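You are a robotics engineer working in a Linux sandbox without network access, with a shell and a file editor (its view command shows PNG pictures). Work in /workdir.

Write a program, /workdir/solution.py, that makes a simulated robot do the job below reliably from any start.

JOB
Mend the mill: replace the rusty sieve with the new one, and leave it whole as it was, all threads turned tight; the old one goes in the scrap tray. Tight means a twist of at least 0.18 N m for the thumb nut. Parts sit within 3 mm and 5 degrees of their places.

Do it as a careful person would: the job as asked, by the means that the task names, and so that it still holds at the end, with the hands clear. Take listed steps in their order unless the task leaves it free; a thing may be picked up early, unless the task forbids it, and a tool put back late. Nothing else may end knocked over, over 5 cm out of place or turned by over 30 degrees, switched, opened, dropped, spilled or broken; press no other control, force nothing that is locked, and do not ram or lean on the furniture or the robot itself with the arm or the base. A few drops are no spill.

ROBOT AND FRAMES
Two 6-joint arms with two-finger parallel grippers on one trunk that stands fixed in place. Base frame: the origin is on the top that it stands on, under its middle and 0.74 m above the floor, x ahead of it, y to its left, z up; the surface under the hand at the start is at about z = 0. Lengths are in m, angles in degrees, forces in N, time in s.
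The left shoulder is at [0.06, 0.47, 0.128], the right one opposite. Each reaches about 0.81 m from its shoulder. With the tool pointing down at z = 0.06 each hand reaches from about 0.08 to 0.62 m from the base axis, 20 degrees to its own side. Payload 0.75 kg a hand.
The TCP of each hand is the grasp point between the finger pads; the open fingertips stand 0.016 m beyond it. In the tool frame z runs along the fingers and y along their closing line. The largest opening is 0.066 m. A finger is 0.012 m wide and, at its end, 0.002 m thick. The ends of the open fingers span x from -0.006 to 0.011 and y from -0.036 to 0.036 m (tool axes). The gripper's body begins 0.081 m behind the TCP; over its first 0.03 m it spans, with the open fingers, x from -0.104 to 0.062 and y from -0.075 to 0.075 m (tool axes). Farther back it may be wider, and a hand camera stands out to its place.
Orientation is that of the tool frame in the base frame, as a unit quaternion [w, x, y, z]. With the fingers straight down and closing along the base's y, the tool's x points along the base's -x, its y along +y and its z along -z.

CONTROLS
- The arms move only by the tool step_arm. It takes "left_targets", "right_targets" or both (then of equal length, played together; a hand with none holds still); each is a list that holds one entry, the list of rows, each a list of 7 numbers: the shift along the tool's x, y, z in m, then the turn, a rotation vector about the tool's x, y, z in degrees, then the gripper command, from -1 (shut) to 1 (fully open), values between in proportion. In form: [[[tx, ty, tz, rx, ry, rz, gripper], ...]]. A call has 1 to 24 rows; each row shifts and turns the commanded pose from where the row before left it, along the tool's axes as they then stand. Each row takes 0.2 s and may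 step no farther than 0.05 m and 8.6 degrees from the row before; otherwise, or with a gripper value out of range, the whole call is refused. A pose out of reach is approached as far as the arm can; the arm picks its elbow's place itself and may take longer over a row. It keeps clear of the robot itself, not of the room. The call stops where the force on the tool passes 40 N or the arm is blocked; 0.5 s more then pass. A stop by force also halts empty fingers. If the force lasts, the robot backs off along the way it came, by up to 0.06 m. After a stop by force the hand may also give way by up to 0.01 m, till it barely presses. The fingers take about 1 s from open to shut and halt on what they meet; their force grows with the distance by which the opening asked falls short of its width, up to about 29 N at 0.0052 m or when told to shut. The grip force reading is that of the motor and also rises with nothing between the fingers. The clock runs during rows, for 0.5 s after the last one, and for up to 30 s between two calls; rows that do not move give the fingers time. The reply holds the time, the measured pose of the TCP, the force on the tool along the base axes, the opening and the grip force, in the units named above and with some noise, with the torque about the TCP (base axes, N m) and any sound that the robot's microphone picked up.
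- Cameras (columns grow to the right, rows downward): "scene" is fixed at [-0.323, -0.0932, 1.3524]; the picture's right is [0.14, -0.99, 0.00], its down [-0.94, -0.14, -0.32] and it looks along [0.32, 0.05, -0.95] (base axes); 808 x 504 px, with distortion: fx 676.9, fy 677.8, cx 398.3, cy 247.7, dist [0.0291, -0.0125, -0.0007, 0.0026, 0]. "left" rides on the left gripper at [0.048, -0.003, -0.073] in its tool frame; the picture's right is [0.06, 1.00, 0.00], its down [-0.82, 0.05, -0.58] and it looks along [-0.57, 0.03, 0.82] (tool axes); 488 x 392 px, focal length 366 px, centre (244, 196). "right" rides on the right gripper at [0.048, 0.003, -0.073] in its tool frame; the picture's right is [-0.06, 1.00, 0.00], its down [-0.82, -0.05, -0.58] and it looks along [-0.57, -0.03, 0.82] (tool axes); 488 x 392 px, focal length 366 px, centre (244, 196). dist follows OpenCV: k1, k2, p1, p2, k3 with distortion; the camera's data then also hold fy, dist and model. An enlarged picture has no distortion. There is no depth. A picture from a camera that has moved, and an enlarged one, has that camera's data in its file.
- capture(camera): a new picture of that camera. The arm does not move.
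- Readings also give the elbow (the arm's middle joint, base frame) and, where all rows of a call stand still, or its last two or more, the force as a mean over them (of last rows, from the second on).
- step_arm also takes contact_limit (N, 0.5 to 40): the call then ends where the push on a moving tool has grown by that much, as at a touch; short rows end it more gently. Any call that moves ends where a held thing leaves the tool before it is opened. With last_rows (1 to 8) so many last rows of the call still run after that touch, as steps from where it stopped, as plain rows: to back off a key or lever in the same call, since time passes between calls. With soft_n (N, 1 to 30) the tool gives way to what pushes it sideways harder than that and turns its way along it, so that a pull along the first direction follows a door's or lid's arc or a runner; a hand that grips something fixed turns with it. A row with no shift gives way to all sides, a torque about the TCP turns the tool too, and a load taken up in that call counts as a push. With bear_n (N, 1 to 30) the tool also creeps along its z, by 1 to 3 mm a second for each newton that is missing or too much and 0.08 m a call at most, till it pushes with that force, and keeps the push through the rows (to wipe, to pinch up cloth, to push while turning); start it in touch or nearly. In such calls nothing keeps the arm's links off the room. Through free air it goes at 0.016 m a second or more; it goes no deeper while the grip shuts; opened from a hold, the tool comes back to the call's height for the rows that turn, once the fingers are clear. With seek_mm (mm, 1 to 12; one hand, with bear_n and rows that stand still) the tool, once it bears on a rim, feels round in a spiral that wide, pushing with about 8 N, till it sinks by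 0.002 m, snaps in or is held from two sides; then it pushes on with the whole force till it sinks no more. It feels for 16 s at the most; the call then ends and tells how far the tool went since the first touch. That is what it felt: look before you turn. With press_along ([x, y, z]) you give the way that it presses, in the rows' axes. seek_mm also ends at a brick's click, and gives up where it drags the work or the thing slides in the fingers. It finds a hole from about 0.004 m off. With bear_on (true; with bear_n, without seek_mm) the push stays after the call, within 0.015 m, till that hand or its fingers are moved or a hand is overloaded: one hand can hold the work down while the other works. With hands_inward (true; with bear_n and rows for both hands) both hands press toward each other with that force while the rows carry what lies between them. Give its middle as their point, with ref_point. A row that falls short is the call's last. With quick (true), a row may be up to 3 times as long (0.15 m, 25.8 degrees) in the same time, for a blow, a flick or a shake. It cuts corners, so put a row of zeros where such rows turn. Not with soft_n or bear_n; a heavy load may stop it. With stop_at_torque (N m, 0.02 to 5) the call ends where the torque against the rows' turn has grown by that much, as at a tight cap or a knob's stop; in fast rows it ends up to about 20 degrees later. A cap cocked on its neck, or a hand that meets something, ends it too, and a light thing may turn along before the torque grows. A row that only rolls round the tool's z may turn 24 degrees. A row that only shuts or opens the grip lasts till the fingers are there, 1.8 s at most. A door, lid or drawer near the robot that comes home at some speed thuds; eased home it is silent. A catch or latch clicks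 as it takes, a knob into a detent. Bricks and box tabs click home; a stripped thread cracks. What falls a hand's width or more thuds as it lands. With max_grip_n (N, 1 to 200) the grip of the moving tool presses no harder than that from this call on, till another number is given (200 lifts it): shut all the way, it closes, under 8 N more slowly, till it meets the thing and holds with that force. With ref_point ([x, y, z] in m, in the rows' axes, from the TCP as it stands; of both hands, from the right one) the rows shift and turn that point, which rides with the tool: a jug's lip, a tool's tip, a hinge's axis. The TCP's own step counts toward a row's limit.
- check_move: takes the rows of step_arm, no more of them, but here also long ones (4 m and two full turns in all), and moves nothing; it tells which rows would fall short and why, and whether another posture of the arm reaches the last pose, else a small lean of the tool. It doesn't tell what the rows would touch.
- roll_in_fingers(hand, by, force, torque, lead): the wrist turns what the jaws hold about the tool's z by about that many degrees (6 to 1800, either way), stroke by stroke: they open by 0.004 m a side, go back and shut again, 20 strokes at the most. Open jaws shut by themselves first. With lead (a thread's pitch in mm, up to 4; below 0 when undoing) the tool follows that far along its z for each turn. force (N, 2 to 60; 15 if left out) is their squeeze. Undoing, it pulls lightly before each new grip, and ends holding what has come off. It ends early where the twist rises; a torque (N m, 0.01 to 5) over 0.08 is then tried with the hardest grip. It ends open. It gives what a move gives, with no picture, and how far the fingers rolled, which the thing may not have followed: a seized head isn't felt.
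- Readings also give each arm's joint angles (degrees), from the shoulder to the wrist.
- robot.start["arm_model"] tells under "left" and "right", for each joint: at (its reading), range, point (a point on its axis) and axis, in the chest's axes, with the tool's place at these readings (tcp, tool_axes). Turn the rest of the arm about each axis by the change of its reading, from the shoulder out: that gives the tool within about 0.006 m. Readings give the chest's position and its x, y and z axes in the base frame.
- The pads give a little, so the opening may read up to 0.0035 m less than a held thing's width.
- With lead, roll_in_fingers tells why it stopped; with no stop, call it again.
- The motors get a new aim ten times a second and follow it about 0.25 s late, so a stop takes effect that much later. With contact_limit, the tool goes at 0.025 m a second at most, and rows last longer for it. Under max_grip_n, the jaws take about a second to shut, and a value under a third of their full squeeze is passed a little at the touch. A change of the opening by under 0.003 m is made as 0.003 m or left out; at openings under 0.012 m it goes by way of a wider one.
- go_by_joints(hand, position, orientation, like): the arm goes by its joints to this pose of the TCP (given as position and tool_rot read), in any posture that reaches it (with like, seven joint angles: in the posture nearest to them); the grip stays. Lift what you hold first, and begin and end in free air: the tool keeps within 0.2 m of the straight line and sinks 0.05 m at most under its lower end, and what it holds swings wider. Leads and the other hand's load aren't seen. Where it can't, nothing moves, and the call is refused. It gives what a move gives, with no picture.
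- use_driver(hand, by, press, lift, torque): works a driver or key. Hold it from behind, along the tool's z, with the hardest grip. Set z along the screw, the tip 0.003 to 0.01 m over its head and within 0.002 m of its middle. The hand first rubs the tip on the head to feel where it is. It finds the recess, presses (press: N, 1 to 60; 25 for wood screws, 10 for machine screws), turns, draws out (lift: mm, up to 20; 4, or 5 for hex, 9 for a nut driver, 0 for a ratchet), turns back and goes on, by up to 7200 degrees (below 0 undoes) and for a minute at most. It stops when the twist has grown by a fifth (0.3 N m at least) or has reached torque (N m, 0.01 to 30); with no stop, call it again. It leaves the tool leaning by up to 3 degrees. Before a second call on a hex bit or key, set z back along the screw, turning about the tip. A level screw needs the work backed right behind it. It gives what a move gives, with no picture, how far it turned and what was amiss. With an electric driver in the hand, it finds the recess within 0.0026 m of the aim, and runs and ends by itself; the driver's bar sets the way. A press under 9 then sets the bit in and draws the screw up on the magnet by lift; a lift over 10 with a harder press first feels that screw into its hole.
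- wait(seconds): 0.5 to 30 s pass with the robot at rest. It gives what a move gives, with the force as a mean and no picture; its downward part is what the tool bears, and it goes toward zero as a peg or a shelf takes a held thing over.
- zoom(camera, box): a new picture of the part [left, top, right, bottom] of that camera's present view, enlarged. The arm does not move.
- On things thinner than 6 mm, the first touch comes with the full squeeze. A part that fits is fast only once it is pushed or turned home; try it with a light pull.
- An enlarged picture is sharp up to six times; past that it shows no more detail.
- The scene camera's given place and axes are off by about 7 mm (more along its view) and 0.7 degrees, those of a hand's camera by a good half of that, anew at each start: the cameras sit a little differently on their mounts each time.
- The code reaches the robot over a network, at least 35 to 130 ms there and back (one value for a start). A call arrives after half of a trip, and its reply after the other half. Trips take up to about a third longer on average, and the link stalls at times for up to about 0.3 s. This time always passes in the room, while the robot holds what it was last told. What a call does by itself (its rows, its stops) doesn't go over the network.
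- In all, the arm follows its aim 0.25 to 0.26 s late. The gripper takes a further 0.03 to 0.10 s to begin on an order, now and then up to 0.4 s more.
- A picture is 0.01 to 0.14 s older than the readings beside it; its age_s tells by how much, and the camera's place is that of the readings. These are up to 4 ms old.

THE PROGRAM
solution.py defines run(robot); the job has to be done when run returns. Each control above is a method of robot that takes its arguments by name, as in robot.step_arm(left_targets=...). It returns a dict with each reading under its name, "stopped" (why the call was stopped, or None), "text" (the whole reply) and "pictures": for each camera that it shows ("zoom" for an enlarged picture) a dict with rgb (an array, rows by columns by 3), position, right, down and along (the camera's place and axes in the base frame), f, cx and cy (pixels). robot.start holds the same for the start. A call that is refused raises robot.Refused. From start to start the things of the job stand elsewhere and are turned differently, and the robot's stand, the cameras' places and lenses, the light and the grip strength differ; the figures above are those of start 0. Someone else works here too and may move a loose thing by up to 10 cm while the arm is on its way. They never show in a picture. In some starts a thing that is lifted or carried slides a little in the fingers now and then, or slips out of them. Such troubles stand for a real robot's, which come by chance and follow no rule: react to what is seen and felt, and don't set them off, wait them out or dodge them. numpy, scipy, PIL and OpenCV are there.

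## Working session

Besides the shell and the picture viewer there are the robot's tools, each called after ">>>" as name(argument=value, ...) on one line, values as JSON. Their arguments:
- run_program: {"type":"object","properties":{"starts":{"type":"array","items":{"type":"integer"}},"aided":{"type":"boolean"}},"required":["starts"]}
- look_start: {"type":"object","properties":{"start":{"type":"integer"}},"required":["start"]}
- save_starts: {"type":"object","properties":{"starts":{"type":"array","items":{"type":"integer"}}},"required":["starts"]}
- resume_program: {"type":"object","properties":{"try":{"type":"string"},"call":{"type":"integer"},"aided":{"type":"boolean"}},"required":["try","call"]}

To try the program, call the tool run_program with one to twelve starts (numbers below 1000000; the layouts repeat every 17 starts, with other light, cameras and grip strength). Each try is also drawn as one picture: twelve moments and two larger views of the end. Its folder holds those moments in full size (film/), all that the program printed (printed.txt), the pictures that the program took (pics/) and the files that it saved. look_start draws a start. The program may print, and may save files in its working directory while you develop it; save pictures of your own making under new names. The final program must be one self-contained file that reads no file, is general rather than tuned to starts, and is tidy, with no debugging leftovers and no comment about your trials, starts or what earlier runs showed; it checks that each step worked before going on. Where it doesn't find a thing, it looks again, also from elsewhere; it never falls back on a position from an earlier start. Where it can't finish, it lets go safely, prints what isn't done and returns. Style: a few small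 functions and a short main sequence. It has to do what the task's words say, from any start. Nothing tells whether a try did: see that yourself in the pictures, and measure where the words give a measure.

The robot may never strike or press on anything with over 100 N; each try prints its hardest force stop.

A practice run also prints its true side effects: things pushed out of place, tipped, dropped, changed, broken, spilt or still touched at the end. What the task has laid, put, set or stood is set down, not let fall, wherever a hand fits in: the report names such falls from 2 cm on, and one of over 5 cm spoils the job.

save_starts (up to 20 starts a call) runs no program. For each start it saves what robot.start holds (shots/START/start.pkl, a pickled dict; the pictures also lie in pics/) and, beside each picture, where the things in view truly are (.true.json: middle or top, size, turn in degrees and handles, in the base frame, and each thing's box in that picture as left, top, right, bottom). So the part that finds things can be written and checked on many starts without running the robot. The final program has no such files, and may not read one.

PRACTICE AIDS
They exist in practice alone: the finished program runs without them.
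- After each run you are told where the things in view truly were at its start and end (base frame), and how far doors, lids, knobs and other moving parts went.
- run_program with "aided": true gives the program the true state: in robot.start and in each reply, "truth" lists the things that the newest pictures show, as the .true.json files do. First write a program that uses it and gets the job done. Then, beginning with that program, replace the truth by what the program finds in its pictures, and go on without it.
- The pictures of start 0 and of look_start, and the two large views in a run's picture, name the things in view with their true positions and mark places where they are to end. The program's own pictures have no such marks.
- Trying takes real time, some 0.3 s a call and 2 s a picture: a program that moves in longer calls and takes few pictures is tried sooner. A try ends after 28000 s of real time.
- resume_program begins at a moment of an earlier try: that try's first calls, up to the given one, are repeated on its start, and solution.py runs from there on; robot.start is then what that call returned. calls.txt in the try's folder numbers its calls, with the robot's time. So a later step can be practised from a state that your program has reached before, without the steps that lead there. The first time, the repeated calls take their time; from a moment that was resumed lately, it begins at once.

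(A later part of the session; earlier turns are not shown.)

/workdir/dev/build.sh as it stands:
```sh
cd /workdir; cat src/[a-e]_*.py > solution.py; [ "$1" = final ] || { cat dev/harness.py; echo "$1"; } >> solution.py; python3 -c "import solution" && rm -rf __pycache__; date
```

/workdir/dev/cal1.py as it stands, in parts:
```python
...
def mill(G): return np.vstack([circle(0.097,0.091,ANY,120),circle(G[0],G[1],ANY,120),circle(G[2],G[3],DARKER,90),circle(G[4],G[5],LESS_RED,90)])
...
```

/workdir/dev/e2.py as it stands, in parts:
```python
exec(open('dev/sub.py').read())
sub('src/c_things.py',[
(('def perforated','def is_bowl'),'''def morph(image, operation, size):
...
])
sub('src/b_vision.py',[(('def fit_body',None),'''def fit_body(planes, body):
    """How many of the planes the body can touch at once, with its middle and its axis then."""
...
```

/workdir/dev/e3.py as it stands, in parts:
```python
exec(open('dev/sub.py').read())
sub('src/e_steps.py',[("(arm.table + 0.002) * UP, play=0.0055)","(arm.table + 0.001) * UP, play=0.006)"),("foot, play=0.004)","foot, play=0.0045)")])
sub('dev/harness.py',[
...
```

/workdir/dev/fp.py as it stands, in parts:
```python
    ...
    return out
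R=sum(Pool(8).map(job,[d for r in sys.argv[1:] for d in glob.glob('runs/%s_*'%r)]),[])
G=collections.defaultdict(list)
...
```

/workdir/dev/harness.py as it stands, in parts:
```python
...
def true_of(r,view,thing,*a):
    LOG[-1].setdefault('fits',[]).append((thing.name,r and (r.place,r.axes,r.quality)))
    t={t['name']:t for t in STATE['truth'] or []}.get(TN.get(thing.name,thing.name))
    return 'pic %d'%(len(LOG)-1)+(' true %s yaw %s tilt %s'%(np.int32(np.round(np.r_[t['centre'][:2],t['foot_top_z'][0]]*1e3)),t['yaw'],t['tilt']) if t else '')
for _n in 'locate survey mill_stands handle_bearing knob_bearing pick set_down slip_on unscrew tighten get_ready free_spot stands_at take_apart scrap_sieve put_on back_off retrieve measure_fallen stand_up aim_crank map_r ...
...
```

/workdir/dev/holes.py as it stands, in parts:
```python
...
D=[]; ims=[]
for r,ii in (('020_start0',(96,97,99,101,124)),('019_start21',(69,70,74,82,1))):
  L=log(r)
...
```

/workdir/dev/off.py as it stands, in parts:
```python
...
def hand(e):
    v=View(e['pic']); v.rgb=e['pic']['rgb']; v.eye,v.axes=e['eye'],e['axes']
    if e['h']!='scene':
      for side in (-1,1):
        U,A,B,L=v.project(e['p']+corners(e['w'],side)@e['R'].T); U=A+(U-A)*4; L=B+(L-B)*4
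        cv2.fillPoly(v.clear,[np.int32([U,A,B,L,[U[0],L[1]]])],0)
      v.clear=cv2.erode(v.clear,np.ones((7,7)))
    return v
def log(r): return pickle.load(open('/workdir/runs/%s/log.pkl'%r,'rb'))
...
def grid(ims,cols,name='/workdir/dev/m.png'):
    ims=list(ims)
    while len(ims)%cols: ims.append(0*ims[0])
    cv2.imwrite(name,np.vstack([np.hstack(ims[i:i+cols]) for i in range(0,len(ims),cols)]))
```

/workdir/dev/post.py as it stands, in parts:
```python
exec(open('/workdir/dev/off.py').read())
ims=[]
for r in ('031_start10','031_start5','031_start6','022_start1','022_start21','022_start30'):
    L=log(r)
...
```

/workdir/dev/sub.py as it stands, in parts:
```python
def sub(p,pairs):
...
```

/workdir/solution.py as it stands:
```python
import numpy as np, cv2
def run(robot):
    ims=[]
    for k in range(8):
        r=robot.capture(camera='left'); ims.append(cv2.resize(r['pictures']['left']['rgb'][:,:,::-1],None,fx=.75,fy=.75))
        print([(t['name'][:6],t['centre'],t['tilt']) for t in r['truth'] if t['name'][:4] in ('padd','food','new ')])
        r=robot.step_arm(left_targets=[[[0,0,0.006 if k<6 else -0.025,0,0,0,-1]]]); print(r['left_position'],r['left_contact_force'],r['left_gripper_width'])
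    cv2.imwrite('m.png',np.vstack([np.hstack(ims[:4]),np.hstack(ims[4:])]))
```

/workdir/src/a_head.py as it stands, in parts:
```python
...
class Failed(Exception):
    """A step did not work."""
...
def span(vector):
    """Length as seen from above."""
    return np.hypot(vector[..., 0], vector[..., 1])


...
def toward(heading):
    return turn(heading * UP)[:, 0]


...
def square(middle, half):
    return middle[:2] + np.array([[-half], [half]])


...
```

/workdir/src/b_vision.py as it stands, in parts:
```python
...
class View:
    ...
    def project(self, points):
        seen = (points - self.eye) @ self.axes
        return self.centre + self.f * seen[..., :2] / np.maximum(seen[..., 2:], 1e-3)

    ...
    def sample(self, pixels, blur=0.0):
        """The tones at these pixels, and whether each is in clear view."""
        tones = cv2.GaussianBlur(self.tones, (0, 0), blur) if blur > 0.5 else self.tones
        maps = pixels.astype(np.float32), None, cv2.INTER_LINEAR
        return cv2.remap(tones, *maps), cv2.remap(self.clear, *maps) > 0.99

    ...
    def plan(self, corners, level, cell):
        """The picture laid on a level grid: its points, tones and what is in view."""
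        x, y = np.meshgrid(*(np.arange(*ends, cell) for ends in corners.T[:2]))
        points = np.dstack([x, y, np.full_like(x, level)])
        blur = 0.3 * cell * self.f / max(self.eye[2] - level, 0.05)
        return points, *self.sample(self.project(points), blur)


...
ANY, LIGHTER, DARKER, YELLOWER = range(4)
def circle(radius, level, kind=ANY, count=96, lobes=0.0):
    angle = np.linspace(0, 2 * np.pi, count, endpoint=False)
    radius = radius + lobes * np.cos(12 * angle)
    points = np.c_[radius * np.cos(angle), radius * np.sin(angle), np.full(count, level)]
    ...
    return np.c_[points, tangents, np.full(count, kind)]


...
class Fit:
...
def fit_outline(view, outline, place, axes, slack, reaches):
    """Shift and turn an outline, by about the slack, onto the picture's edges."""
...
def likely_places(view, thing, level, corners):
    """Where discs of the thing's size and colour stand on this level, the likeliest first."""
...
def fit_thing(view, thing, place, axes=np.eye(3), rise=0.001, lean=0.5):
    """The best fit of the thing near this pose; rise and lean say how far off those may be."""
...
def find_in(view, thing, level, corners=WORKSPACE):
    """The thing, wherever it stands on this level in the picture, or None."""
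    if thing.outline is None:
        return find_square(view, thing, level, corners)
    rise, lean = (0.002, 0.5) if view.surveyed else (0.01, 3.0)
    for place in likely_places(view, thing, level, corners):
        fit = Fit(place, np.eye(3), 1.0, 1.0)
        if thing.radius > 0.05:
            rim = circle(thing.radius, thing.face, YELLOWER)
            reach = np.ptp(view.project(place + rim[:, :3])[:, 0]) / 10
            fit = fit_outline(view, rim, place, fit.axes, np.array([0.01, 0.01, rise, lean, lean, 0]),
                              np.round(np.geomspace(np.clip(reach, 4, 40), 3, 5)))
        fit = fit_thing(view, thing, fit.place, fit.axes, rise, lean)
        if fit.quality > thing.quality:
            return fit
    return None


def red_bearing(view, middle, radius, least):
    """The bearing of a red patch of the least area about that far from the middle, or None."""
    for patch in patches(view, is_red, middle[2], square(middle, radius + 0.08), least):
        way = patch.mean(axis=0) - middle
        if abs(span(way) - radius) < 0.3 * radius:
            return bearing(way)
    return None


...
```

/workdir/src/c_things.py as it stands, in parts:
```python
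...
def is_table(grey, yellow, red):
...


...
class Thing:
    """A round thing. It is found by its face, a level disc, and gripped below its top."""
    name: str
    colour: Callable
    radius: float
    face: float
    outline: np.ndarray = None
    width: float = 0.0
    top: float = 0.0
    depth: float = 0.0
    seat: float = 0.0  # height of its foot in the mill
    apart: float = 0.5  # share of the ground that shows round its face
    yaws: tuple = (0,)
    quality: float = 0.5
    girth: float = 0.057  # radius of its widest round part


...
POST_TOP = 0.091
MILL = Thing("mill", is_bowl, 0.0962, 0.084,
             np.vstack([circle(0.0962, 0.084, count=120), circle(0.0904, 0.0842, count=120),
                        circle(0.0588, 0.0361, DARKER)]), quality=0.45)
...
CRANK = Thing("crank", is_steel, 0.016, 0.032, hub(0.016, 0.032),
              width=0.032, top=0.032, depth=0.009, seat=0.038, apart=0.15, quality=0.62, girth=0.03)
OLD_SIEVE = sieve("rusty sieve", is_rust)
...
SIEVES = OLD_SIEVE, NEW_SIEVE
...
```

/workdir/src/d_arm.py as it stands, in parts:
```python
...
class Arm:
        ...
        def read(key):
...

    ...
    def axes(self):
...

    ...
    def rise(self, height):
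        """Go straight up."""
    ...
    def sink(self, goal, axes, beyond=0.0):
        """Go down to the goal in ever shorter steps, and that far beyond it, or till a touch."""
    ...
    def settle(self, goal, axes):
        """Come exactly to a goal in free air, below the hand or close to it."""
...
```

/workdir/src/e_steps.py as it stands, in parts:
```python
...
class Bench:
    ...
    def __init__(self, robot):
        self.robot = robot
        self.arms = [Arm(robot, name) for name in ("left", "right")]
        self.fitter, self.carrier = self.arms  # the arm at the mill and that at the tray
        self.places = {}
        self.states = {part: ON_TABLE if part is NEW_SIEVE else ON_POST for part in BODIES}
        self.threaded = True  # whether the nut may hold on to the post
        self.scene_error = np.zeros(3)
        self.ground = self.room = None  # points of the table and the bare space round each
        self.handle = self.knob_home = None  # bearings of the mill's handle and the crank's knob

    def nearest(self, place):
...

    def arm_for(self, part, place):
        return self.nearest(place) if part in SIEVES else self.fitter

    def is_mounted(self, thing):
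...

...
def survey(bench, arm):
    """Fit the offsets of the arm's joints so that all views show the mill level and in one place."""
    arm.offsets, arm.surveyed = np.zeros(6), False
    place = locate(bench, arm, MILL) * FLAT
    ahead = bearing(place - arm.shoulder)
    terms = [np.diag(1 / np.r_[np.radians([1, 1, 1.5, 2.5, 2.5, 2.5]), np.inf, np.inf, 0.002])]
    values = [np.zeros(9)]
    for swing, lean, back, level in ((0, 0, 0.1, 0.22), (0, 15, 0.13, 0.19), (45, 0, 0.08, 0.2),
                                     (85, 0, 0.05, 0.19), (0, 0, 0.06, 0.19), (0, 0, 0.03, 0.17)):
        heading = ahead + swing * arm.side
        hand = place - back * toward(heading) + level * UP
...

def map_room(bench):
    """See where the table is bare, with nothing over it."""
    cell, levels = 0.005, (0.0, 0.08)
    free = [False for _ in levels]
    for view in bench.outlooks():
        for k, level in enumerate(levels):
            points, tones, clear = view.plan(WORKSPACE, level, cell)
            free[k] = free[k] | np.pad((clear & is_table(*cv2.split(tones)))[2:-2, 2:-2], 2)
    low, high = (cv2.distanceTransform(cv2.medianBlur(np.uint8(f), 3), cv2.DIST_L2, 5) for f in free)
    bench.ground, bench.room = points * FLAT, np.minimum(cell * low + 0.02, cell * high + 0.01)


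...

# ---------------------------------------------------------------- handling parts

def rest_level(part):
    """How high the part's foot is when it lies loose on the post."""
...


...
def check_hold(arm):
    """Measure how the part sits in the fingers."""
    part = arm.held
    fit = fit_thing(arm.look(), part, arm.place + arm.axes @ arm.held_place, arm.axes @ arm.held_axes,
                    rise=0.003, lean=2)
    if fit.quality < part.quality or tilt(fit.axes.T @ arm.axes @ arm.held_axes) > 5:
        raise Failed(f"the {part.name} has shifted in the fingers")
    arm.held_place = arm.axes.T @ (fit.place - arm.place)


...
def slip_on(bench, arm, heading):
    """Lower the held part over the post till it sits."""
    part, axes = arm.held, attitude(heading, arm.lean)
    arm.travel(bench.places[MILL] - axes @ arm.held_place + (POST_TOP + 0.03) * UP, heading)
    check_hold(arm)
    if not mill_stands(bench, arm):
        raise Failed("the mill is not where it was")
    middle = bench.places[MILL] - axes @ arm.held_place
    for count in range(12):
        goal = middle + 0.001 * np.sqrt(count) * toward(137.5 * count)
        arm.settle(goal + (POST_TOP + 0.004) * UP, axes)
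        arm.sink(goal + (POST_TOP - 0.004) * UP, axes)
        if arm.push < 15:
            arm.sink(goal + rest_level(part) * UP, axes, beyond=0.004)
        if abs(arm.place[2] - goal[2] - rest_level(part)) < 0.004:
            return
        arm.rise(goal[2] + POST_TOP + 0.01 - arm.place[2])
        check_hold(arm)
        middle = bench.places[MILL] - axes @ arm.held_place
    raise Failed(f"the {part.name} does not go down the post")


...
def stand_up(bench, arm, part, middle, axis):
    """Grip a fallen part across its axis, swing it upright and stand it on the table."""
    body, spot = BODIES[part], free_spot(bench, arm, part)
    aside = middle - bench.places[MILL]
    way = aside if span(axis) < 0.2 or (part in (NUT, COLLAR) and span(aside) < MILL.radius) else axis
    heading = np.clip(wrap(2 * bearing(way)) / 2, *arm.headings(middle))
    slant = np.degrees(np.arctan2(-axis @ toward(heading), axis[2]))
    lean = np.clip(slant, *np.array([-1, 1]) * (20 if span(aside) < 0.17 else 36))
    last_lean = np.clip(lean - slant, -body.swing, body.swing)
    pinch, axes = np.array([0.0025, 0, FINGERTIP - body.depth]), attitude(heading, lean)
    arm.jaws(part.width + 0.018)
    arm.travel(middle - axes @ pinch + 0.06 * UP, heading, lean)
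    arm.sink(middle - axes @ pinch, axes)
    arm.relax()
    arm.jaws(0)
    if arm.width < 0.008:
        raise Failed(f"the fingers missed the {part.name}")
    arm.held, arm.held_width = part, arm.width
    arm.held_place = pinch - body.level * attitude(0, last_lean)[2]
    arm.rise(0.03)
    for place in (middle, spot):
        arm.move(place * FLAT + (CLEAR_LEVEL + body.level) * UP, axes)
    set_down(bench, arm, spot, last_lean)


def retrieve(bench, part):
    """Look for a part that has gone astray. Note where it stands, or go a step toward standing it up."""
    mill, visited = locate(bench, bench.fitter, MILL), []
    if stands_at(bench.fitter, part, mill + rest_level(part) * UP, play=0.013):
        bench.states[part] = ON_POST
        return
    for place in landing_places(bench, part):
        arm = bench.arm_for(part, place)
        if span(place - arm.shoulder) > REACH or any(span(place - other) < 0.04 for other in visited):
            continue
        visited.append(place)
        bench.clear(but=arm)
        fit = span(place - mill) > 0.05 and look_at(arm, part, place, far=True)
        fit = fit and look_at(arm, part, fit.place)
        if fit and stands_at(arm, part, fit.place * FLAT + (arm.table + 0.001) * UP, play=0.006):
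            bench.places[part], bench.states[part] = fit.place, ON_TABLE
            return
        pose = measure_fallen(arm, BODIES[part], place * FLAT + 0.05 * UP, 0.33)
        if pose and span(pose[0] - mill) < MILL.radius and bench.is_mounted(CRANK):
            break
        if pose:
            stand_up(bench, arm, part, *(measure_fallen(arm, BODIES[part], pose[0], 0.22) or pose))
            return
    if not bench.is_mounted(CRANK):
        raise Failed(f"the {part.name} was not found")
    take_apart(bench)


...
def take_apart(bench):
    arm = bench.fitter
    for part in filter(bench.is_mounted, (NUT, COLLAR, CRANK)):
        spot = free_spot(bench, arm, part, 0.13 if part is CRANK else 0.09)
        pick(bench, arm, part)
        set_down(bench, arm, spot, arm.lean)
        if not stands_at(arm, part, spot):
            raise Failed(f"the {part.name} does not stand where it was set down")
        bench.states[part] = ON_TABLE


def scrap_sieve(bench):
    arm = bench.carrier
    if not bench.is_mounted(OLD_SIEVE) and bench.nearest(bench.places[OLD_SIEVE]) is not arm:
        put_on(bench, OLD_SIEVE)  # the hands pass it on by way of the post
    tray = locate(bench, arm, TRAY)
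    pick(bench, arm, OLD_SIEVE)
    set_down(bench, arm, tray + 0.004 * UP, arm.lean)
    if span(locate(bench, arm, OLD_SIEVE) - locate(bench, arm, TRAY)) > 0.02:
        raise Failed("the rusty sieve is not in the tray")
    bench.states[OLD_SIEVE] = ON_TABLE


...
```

>>> resume_program(try="031_start10", call=781, aided=true)

```text
start 10: the program ran to its end; ended at 825 s after 16 calls; force stops 0; side effects: fm crank is still touched; picture: runs/032_start10/film.png
truly, at the start (base frame, m): food mill bowl middle [0.163, 0.092, 0.046], turned -92.0 degrees; new sieve middle [0.005, -0.152, 0.012], turned -91.0 degrees; paddle crank middle [0.156, 0.03, 0.088], turned -112.0 degrees; thumb nut middle [0.163, 0.042, 0.091], turned -92.0 degrees; rusty sieve middle [0.163, 0.042, 0.048], turned -92.0 degrees; scrap top [0.21, -0.209, 0.004], turned -83.0 degrees; food mill leaflet middle [0.448, -0.065, 0.133], turned -97.0 degrees; scrap tray middle [0.21, -0.209, 0.011], turned -83.0 degrees
truly, at the end (base frame, m): food mill bowl middle [0.163, 0.09, 0.046], turned -91.0 degrees; new sieve middle [0.164, 0.04, 0.048], turned -31.0 degrees; paddle crank middle [0.155, 0.016, 0.129], turned -108.0 degrees; brass collar middle [0.325, 0.225, 0.006], turned -58.0 degrees; thumb nut middle [0.217, 0.22, 0.01], turned -104.0 degrees; rusty sieve middle [0.214, -0.208, 0.016], turned -98.0 degrees; scrap top [0.21, -0.209, 0.004], turned -83.0 degrees; scrap tray middle [0.21, -0.209, 0.011], turned -83.0 degrees; food mill leaflet middle [0.448, -0.065, 0.133], turned -97.0 degrees
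[('food m', [0.163, 0.09, 0.046], 0), ('new si', [0.164, 0.04, 0.048], 0), ('paddle', [0.155, 0.024, 0.144], 1), ('food m', [0.448, -0.065, 0.133], 0)]
[0.1547, 0.0238, 0.1228] [0.0, -1.6, 4.6] 0.0311
[('food m', [0.163, 0.09, 0.046], 0), ('new si', [0.164, 0.04, 0.048], 0), ('paddle', [0.155, 0.024, 0.139], 0), ('food m', [0.448, -0.065, 0.133], 0)]
[0.1555, 0.0241, 0.1168] [0.2, -1.8, 3.1] 0.0311
[('food m', [0.163, 0.09, 0.046], 0), ('new si', [0.164, 0.04, 0.048], 0), ('paddle', [0.156, 0.025, 0.133], 0), ('food m', [0.448, -0.065, 0.133], 0)]
[0.1561, 0.0233, 0.1107] [0.1, -2.6, 4.6] 0.0311
[('food m', [0.163, 0.09, 0.046], 0), ('new si', [0.164, 0.04, 0.048], 0), ('paddle', [0.156, 0.024, 0.127], 0), ('food m', [0.448, -0.065, 0.133], 0)]
[0.156, 0.0239, 0.1044] [0.3, -2.9, 4.9] 0.0311
[('food m', [0.163, 0.09, 0.046], 0), ('new si', [0.164, 0.04, 0.048], 0), ('paddle', [0.156, 0.024, 0.121], 0), ('food m', [0.448, -0.065, 0.133], 0)]
[0.1567, 0.0226, 0.1014] [0.5, -3.0, 8.1] 0.0314
[('food m', [0.163, 0.09, 0.046], 0), ('new si', [0.164, 0.04, 0.048], 0), ('paddle', [0.157, 0.013, 0.11], 22), ('food m', [0.448, -0.065, 0.133], 0)]
[0.1571, 0.0222, 0.1] [0.5, -5.5, 17.7] 0.0311
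[('food m', [0.163, 0.09, 0.046], 0), ('new si', [0.164, 0.04, 0.048], 0), ('paddle', [0.158, 0.009, 0.105], 32), ('food m', [0.448, -0.065, 0.133], 0)]
[0.1559, 0.0256, 0.1058] [-1.3, 7.4, -7.4] 0.0311
[('food m', [0.163, 0.09, 0.046], 0), ('new si', [0.164, 0.04, 0.048], 0), ('paddle', [0.156, 0.015, 0.114], 26), ('food m', [0.448, -0.065, 0.133], 0)]
[0.154, 0.0255, 0.1196] [1.8, -0.8, -10.2] 0.0311
```

View /workdir/runs/032_start10/m.png

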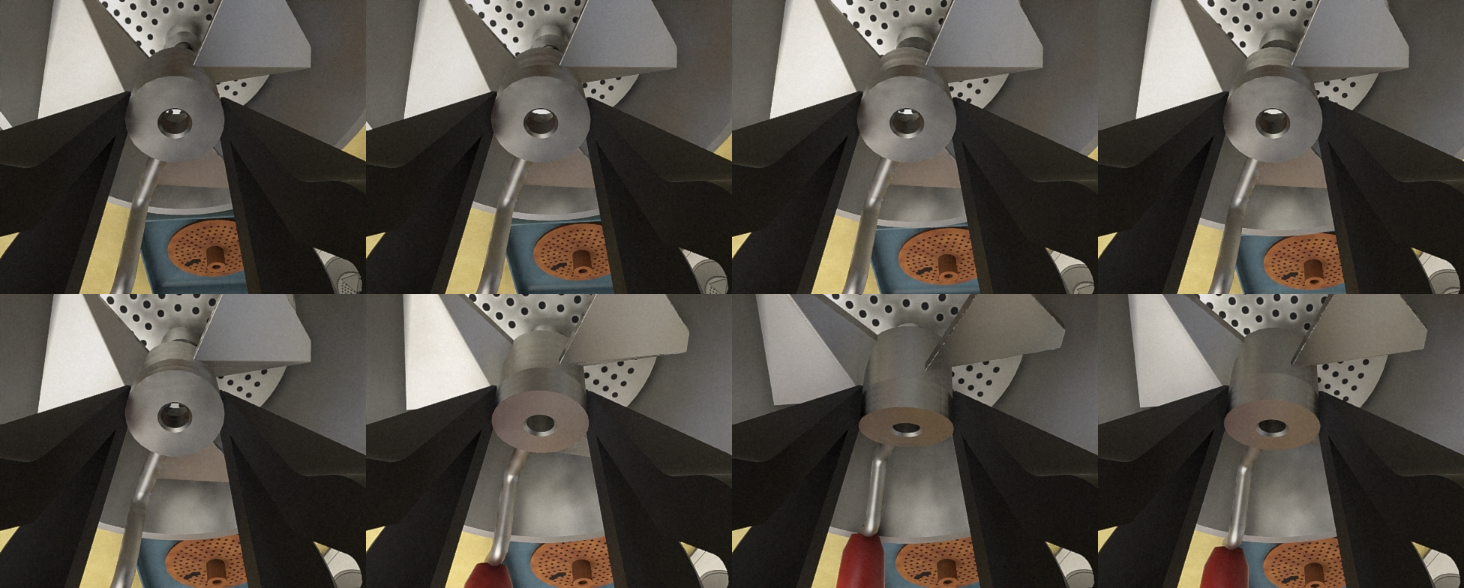

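```bash
cd /workdir && cat > dev/t2.py <<'EOF'
exec(open('/workdir/dev/off.py').read())
import sys
from multiprocessing import Pool
TN={'crank':'paddle crank','mill':'food mill bowl'}; TH={t.name:t for t in BODIES}
def job(d):
    out=[]; L=log(d[5:])
    for i,e in enumerate(L):
        if e['h']=='scene' or not e.get('fits') or not e['tag'].startswith(('locate','retrieve')) or not e['surveyed']: continue
        n,f=e['fits'][0]
        t=[t for t in e['truth'] if t['name']==TN.get(n,n)]
        if n not in TH or not t or t[0]['tilt']>2 or t[0]['foot_top_z'][0]>0.006: continue
        th=TH[n]; c=np.array(t[0]['centre'])*FLAT
        if th is CRANK: c=c-0.0137*toward(t[0]['yaw']-8)
        v=hand(e); _,cl=v.sample(v.project(c+circle(th.radius,th.face)[None,:,:3]))
        if cl.mean()<0.9: continue
        f=find_in(v,th,0,square(c+0.01,0.13+th.radius)); ok=f is not None and span(f.place-c)<0.02
        lp=[span(p-c)<0.02 for p in likely_places(v,th,0,square(c+0.01,0.13+th.radius))]
        out.append((n,ok,f.quality if ok else 0))
        if not ok: print(d[5:],i,n,lp,[round(fit_thing(v,th,p,rise=.002).quality,2) for p in likely_places(v,th,0,square(c+0.01,0.13+th.radius))],f and f.place,'eye z %.2f'%v.eye[2])
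    return out
R=sum(Pool(8).map(job,[d for r in sys.argv[1:] for d in glob.glob('runs/%s_*'%r)]),[])
for n in TH: q=[r[2] for r in R if r[0]==n]; print(n,len(q),sum(x==0 for x in q),np.percentile([x for x in q if x],[0,10,50]))
EOF
python3 dev/t2.py 019 022 031 024 028 029 030
```

```text
031_start5 142 crank [np.False_, np.True_, np.False_] [np.float64(0.42), np.float64(0.55), np.float64(0.3)] None eye z 0.31
031_start5 153 crank [np.True_, np.False_, np.False_] [np.float64(0.57), np.float64(0.43), np.float64(0.28)] None eye z 0.31
crank 76 2 [0.66 0.74 0.82]
thumb nut 28 0 [0.93 0.97 1.  ]
brass collar 29 0 [0.66 0.75 0.88]
rusty sieve 79 0 [0.8  0.81 0.87]
new sieve 59 0 [0.76 0.82 0.87]
```

```bash
cd /workdir && cat > dev/room.py <<'EOF'
exec(open('/workdir/dev/off.py').read())
ims=[]
for r in ('020_start0','020_start2','020_start8','031_start1','031_start9','031_start10','022_start30','031_start6'):
    L=log(r); free=[False,False]
    for e in L:
        if e['tag'].startswith('map_room'):
            for k,level in enumerate((0,0.1)):
                p,t,c=hand(e).plan(WORKSPACE,level,0.005); free[k]=free[k]|np.pad((c&is_table(*cv2.split(t)))[2:-2,2:-2],2)
    lo,hi=(.005*cv2.distanceTransform(cv2.medianBlur(np.uint8(f),3),cv2.DIST_L2,5) for f in free); room0=np.minimum(lo+.02,hi-.03)
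    g=p*FLAT; mill=np.array([t for e in L for t in e['truth'] if t['name']=='rusty sieve'][0]['centre']); sh=np.array([.06,.47*np.sign(mill[1]),0]); P={MILL:mill}
    im=np.uint8(np.dstack([free[0]*120,free[1]*120,(room0>0.075)*120])); o=[]
    for part,en in ((NUT,.09),(COLLAR,.09),(CRANK,.12),(OLD_SIEVE,.12)):
        room=room0*(abs(span(g-sh)-.35)<.1)*(g[...,0]>.1)
        for k,q in P.items(): room=np.minimum(room,span(g-q)-(.085 if k is CRANK else k.radius))
        m=np.minimum(room,en)-.05*span(g-mill); b=np.unravel_index(m.argmax(),m.shape); P[part]=g[b]; o.append('%.0f,%.0f r%.0f lo%.0f hi%.0f'%(*g[b][:2]*1e3,room[b]*1e3,lo[b]*1e3,hi[b]*1e3))
        cv2.circle(im,(int(b[1]),int(b[0])),int((.06 if part is CRANK else part.radius)/.005),(255,255,255) if part is not OLD_SIEVE else (0,0,255),1)
    print(r,' | '.join(o)); ims.append(cv2.resize(im.transpose(1,0,2)[::-1,::-1],(390,240)))
grid(ims,4)
EOF
python3 dev/room.py
```

```text
020_start0 225,270 r90 lo126 hi120 | 325,310 r90 lo139 hi120 | 310,445 r124 lo115 hi155 | 435,335 r80 lo103 hi110
020_start2 270,310 r90 lo135 hi120 | 360,370 r90 lo125 hi120 | 310,485 r110 lo140 hi140 | 260,235 r59 lo122 hi89
020_start8 345,-365 r92 lo77 hi122 | 440,-415 r91 lo148 hi121 | 310,-460 r83 lo125 hi113 | 415,-345 r57 lo80 hi87
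031_start1 200,-260 r58 lo130 hi88 | 100,-220 r53 lo116 hi83 | 270,-330 r56 lo125 hi86 | 150,-235 r40 lo117 hi75
031_start9 240,265 r82 lo118 hi112 | 335,440 r92 lo142 hi122 | 295,340 r76 lo112 hi106 | 325,530 r79 lo110 hi109
031_start10 220,255 r91 lo166 hi121 | 325,280 r92 lo148 hi123 | 325,400 r104 lo136 hi134 | 425,265 r83 lo121 hi114
022_start30 240,265 r85 lo121 hi115 | 335,475 r91 lo129 hi121 | 105,210 r73 lo136 hi103 | 290,370 r72 lo99 hi102
031_start6 280,350 r90 lo136 hi120 | 335,445 r92 lo165 hi122 | 385,370 r78 lo110 hi109 | 325,535 r75 lo105 hi105
```

View /workdir/dev/m.png

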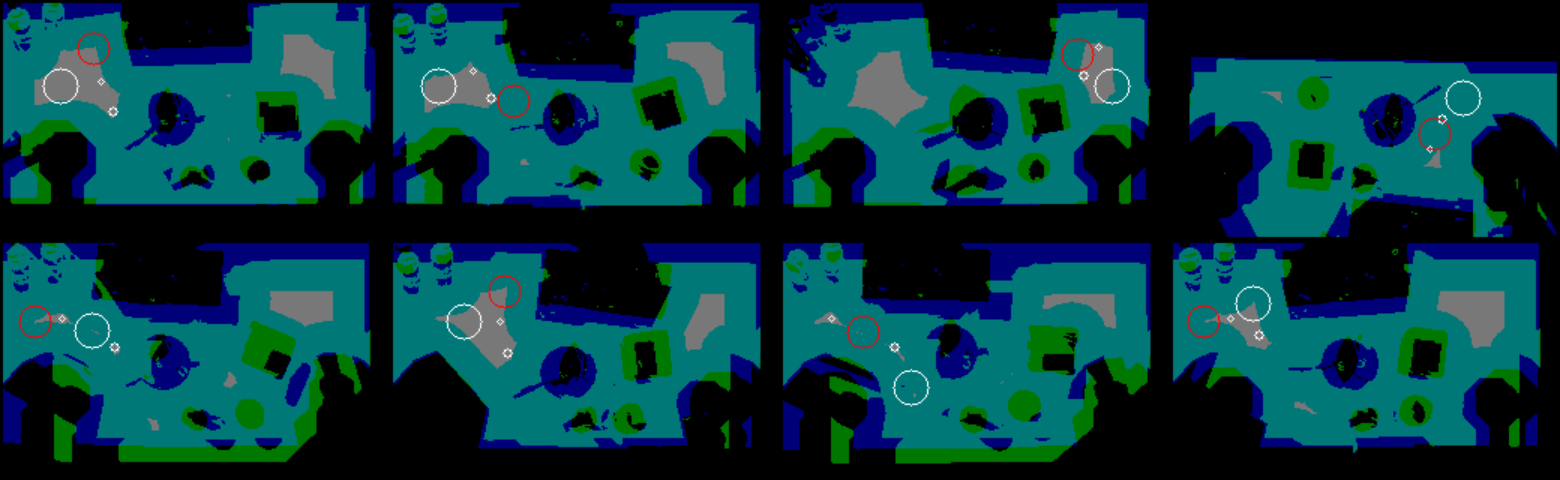

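```bash
cd /workdir && cat > dev/e4.py <<'EOF'
exec(open('dev/sub.py').read())
sub('src/c_things.py',[
('''    apart: float = 0.5 ''','''    hollow: float = 0.0  # how far the post goes in before it meets the bore
    apart: float = 0.5 '''),
("seat=0.038, apart=0.15,","seat=0.038, hollow=0.022, apart=0.15,"),
])
sub('src/b_vision.py',[(('''    rise, lean = (0.002, 0.5) if view''','def red_bearing'),'''    rise, lean = (0.002, 0.5) if view.surveyed else (0.01, 3.0)
    best = None
    for place in likely_places(view, thing, level, corners):
        fit, rim = Fit(place, np.eye(3), 1.0, 1.0), circle(thing.radius, thing.face, YELLOWER)
        size = np.ptp(view.project(place + rim[:, :3])[:, 0])
        if thing.radius > 0.05:
            fit = fit_outline(view, rim, place, fit.axes, np.array([0.01, 0.01, rise, lean, lean, 0]),
                              np.round(np.geomspace(np.clip(size / 10, 4, 40), 3, 5)))
        fit = fit_thing(view, thing, fit.place, fit.axes, rise, lean)
        if fit.quality > thing.quality:
            return fit
        if size < 45 and fit.quality > (best.quality if best else 0.8 * thing.quality):
            best = fit
    return best


''')])
sub('src/e_steps.py',[
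("self.ground = self.room = None  # points of the table and the bare space round each","self.ground = self.room = None  # points of the table and the free space round each, low and high"),
("        return self.nearest(place) if part in SIEVES else self.fitter\n","""        if part not in SIEVES:
            return self.fitter
        return self.carrier if span(place - self.carrier.shoulder) < 0.5 else self.nearest(place)
"""),
("bench.nearest(bench.places[OLD_SIEVE]) is not arm","bench.arm_for(OLD_SIEVE, bench.places[OLD_SIEVE]) is not arm"),
("(0.0, 0.08)","(0.0, 0.1)"),
(("    low, high = (cv2.dist","# ---------------------------------------------------------------- handling"),'''    bench.ground = points * FLAT
    bench.room = [cell * cv2.distanceTransform(cv2.medianBlur(np.uint8(f), 3), cv2.DIST_L2, 5) for f in free]


def free_spot(bench, arm, part):
    """A bare place on the table for a part, in easy reach and apart from the other things."""
    def size(thing):
        return 0.082 if thing is CRANK else thing.radius

    ground, (low, high) = bench.ground, bench.room
    for other, place in bench.places.items():
        if other is not part and not bench.is_mounted(other):
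            low = np.minimum(low, span(ground - place) - size(other))
    spare = np.minimum(low - max(size(part), 0.05), (high - 0.09) * 0.6)
    spare[(abs(span(ground - arm.shoulder) - 0.35) > 0.1) | (ground[..., 0] < 0.1)] = -1
    merit = np.minimum(spare, 0.022) - 0.04 * span(ground - bench.places[MILL])
    best = np.unravel_index(merit.argmax(), merit.shape)
    if spare[best] < -0.02:
        raise Failed(f"there is no room for the {part.name}")
    return ground[best] + arm.table * UP


'''),
("free_spot(bench, arm, part, 0.13 if part is CRANK else 0.09)","free_spot(bench, arm, part)"),
("    arm.held_place = arm.axes.T @ (fit.place - arm.place)\n","    face = fit.place + part.face * fit.axes[:, 2]\n    arm.held_place = arm.axes.T @ (face - arm.place) - part.face * arm.held_axes[:, 2]\n"),
(("    middle = bench.places[MILL] - axes @ arm.held_place\n    for count","    raise Failed(f\"the {part.name} does not go down"),'''    entry = POST_TOP - part.hollow
    for count in range(12):
        goal = bench.places[MILL] - axes @ arm.held_place + 0.001 * np.sqrt(count) * toward(137.5 * count)
        arm.settle(goal + (entry + 0.004) * UP, axes)
        arm.sink(goal + (entry - 0.004) * UP, axes)
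        if arm.push < 15:
            arm.sink(goal + rest_level(part) * UP, axes, beyond=0.004)
        if abs(arm.place[2] - goal[2] - rest_level(part)) < 0.004:
            return
        arm.rise(goal[2] + entry + 0.01 - arm.place[2])
        check_hold(arm)
'''),
("    lean = np.clip(slant, *np.array([-1, 1]) * (20 if span(aside) < 0.17 else 36))\n","""    most = (20 if span(aside) < 0.17 else 36) * (span(middle - arm.shoulder) > 0.24)
    lean = np.clip(slant, -most, most)
"""),
])
EOF
python3 dev/e4.py;  grep -A6 -m1 '> stand_up left crank' runs/031_start9/printed.txt | sed -E 's/(\. )+//; s/ +/ /g' | cut -c1-300;  grep -B3 'missed the crank' runs/031_start5/printed.txt | sed -E 's/(\. )+//; s/ +/ /g' | cut -c1-300; python3 dev/show.py 4 0.75 031_7:74,80,85,86 031_1:107,108,111,113
```

```text
 932.8 #828 > stand_up left crank [104.7 295. 15.8] [-245.4 572.9 -782. ]
 932.8 #828 > free_spot left crank
 932.8 #828 < free_spot left crank = [330. 500. -0.1]
 964.1 #861 < sink left [103.6 297.4 23.7] = None 0.5,-1.6,53.3|4,9 -0.1,-0.7,45.8|4,9 -0.3,-0.9,45.3|11,9 -0.3,-0.8,45.2|11,8 -0.3,-0.7,45.0|11,7 -0.4,-0.5,44.8|11,7 -0.3,-0.6,44.6|11,7 -0.3,-0.5,44.5|11,8 -0.3,-0.4,44.3|11,6 -0.3,-0.4,44.2|11,6 -0.3,-0.1,44.2|11,5 -0.3,0.0,43.9|11,5 -0.4,0.0,43.8|
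 966.3 #863 FAILED the fingers missed the crank
Mishap: the fingers missed the crank.
 966.3 #863 ATTEMPT 3 2
 943.0 #830 > free_spot left crank
 943.0 #830 < free_spot left crank = [340. 425. -0.7]
 954.8 #841 < sink left [340. 429.3 93.8] = None -0.1,0.1,53.6|6,6 0.7,-0.2,42.0|6,8 -0.1,-0.5,29.9|6,6 0.1,-0.4,18.1|6,6 0.3,0.4,9.0|5,7 1.0,0.2,5.3|5,7 -0.4,0.3,2.3|6,6 -0.0,0.4,0.4|6,6
 957.4 #843 FAILED the fingers missed the crank
Mishap: the fingers missed the crank.
```

View /workdir/dev/m.png

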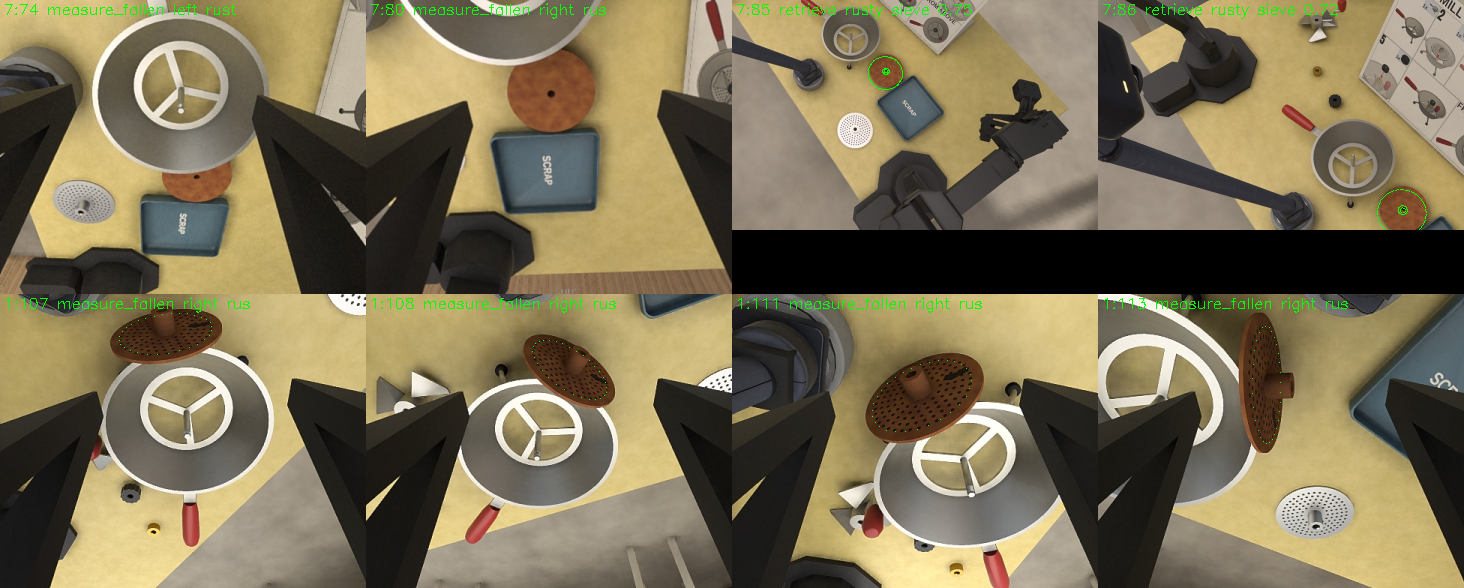

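```bash
cd /workdir && sh dev/build.sh "MAXTRIES=7; MAXPICS=290"
```

```text
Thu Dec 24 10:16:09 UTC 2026
```

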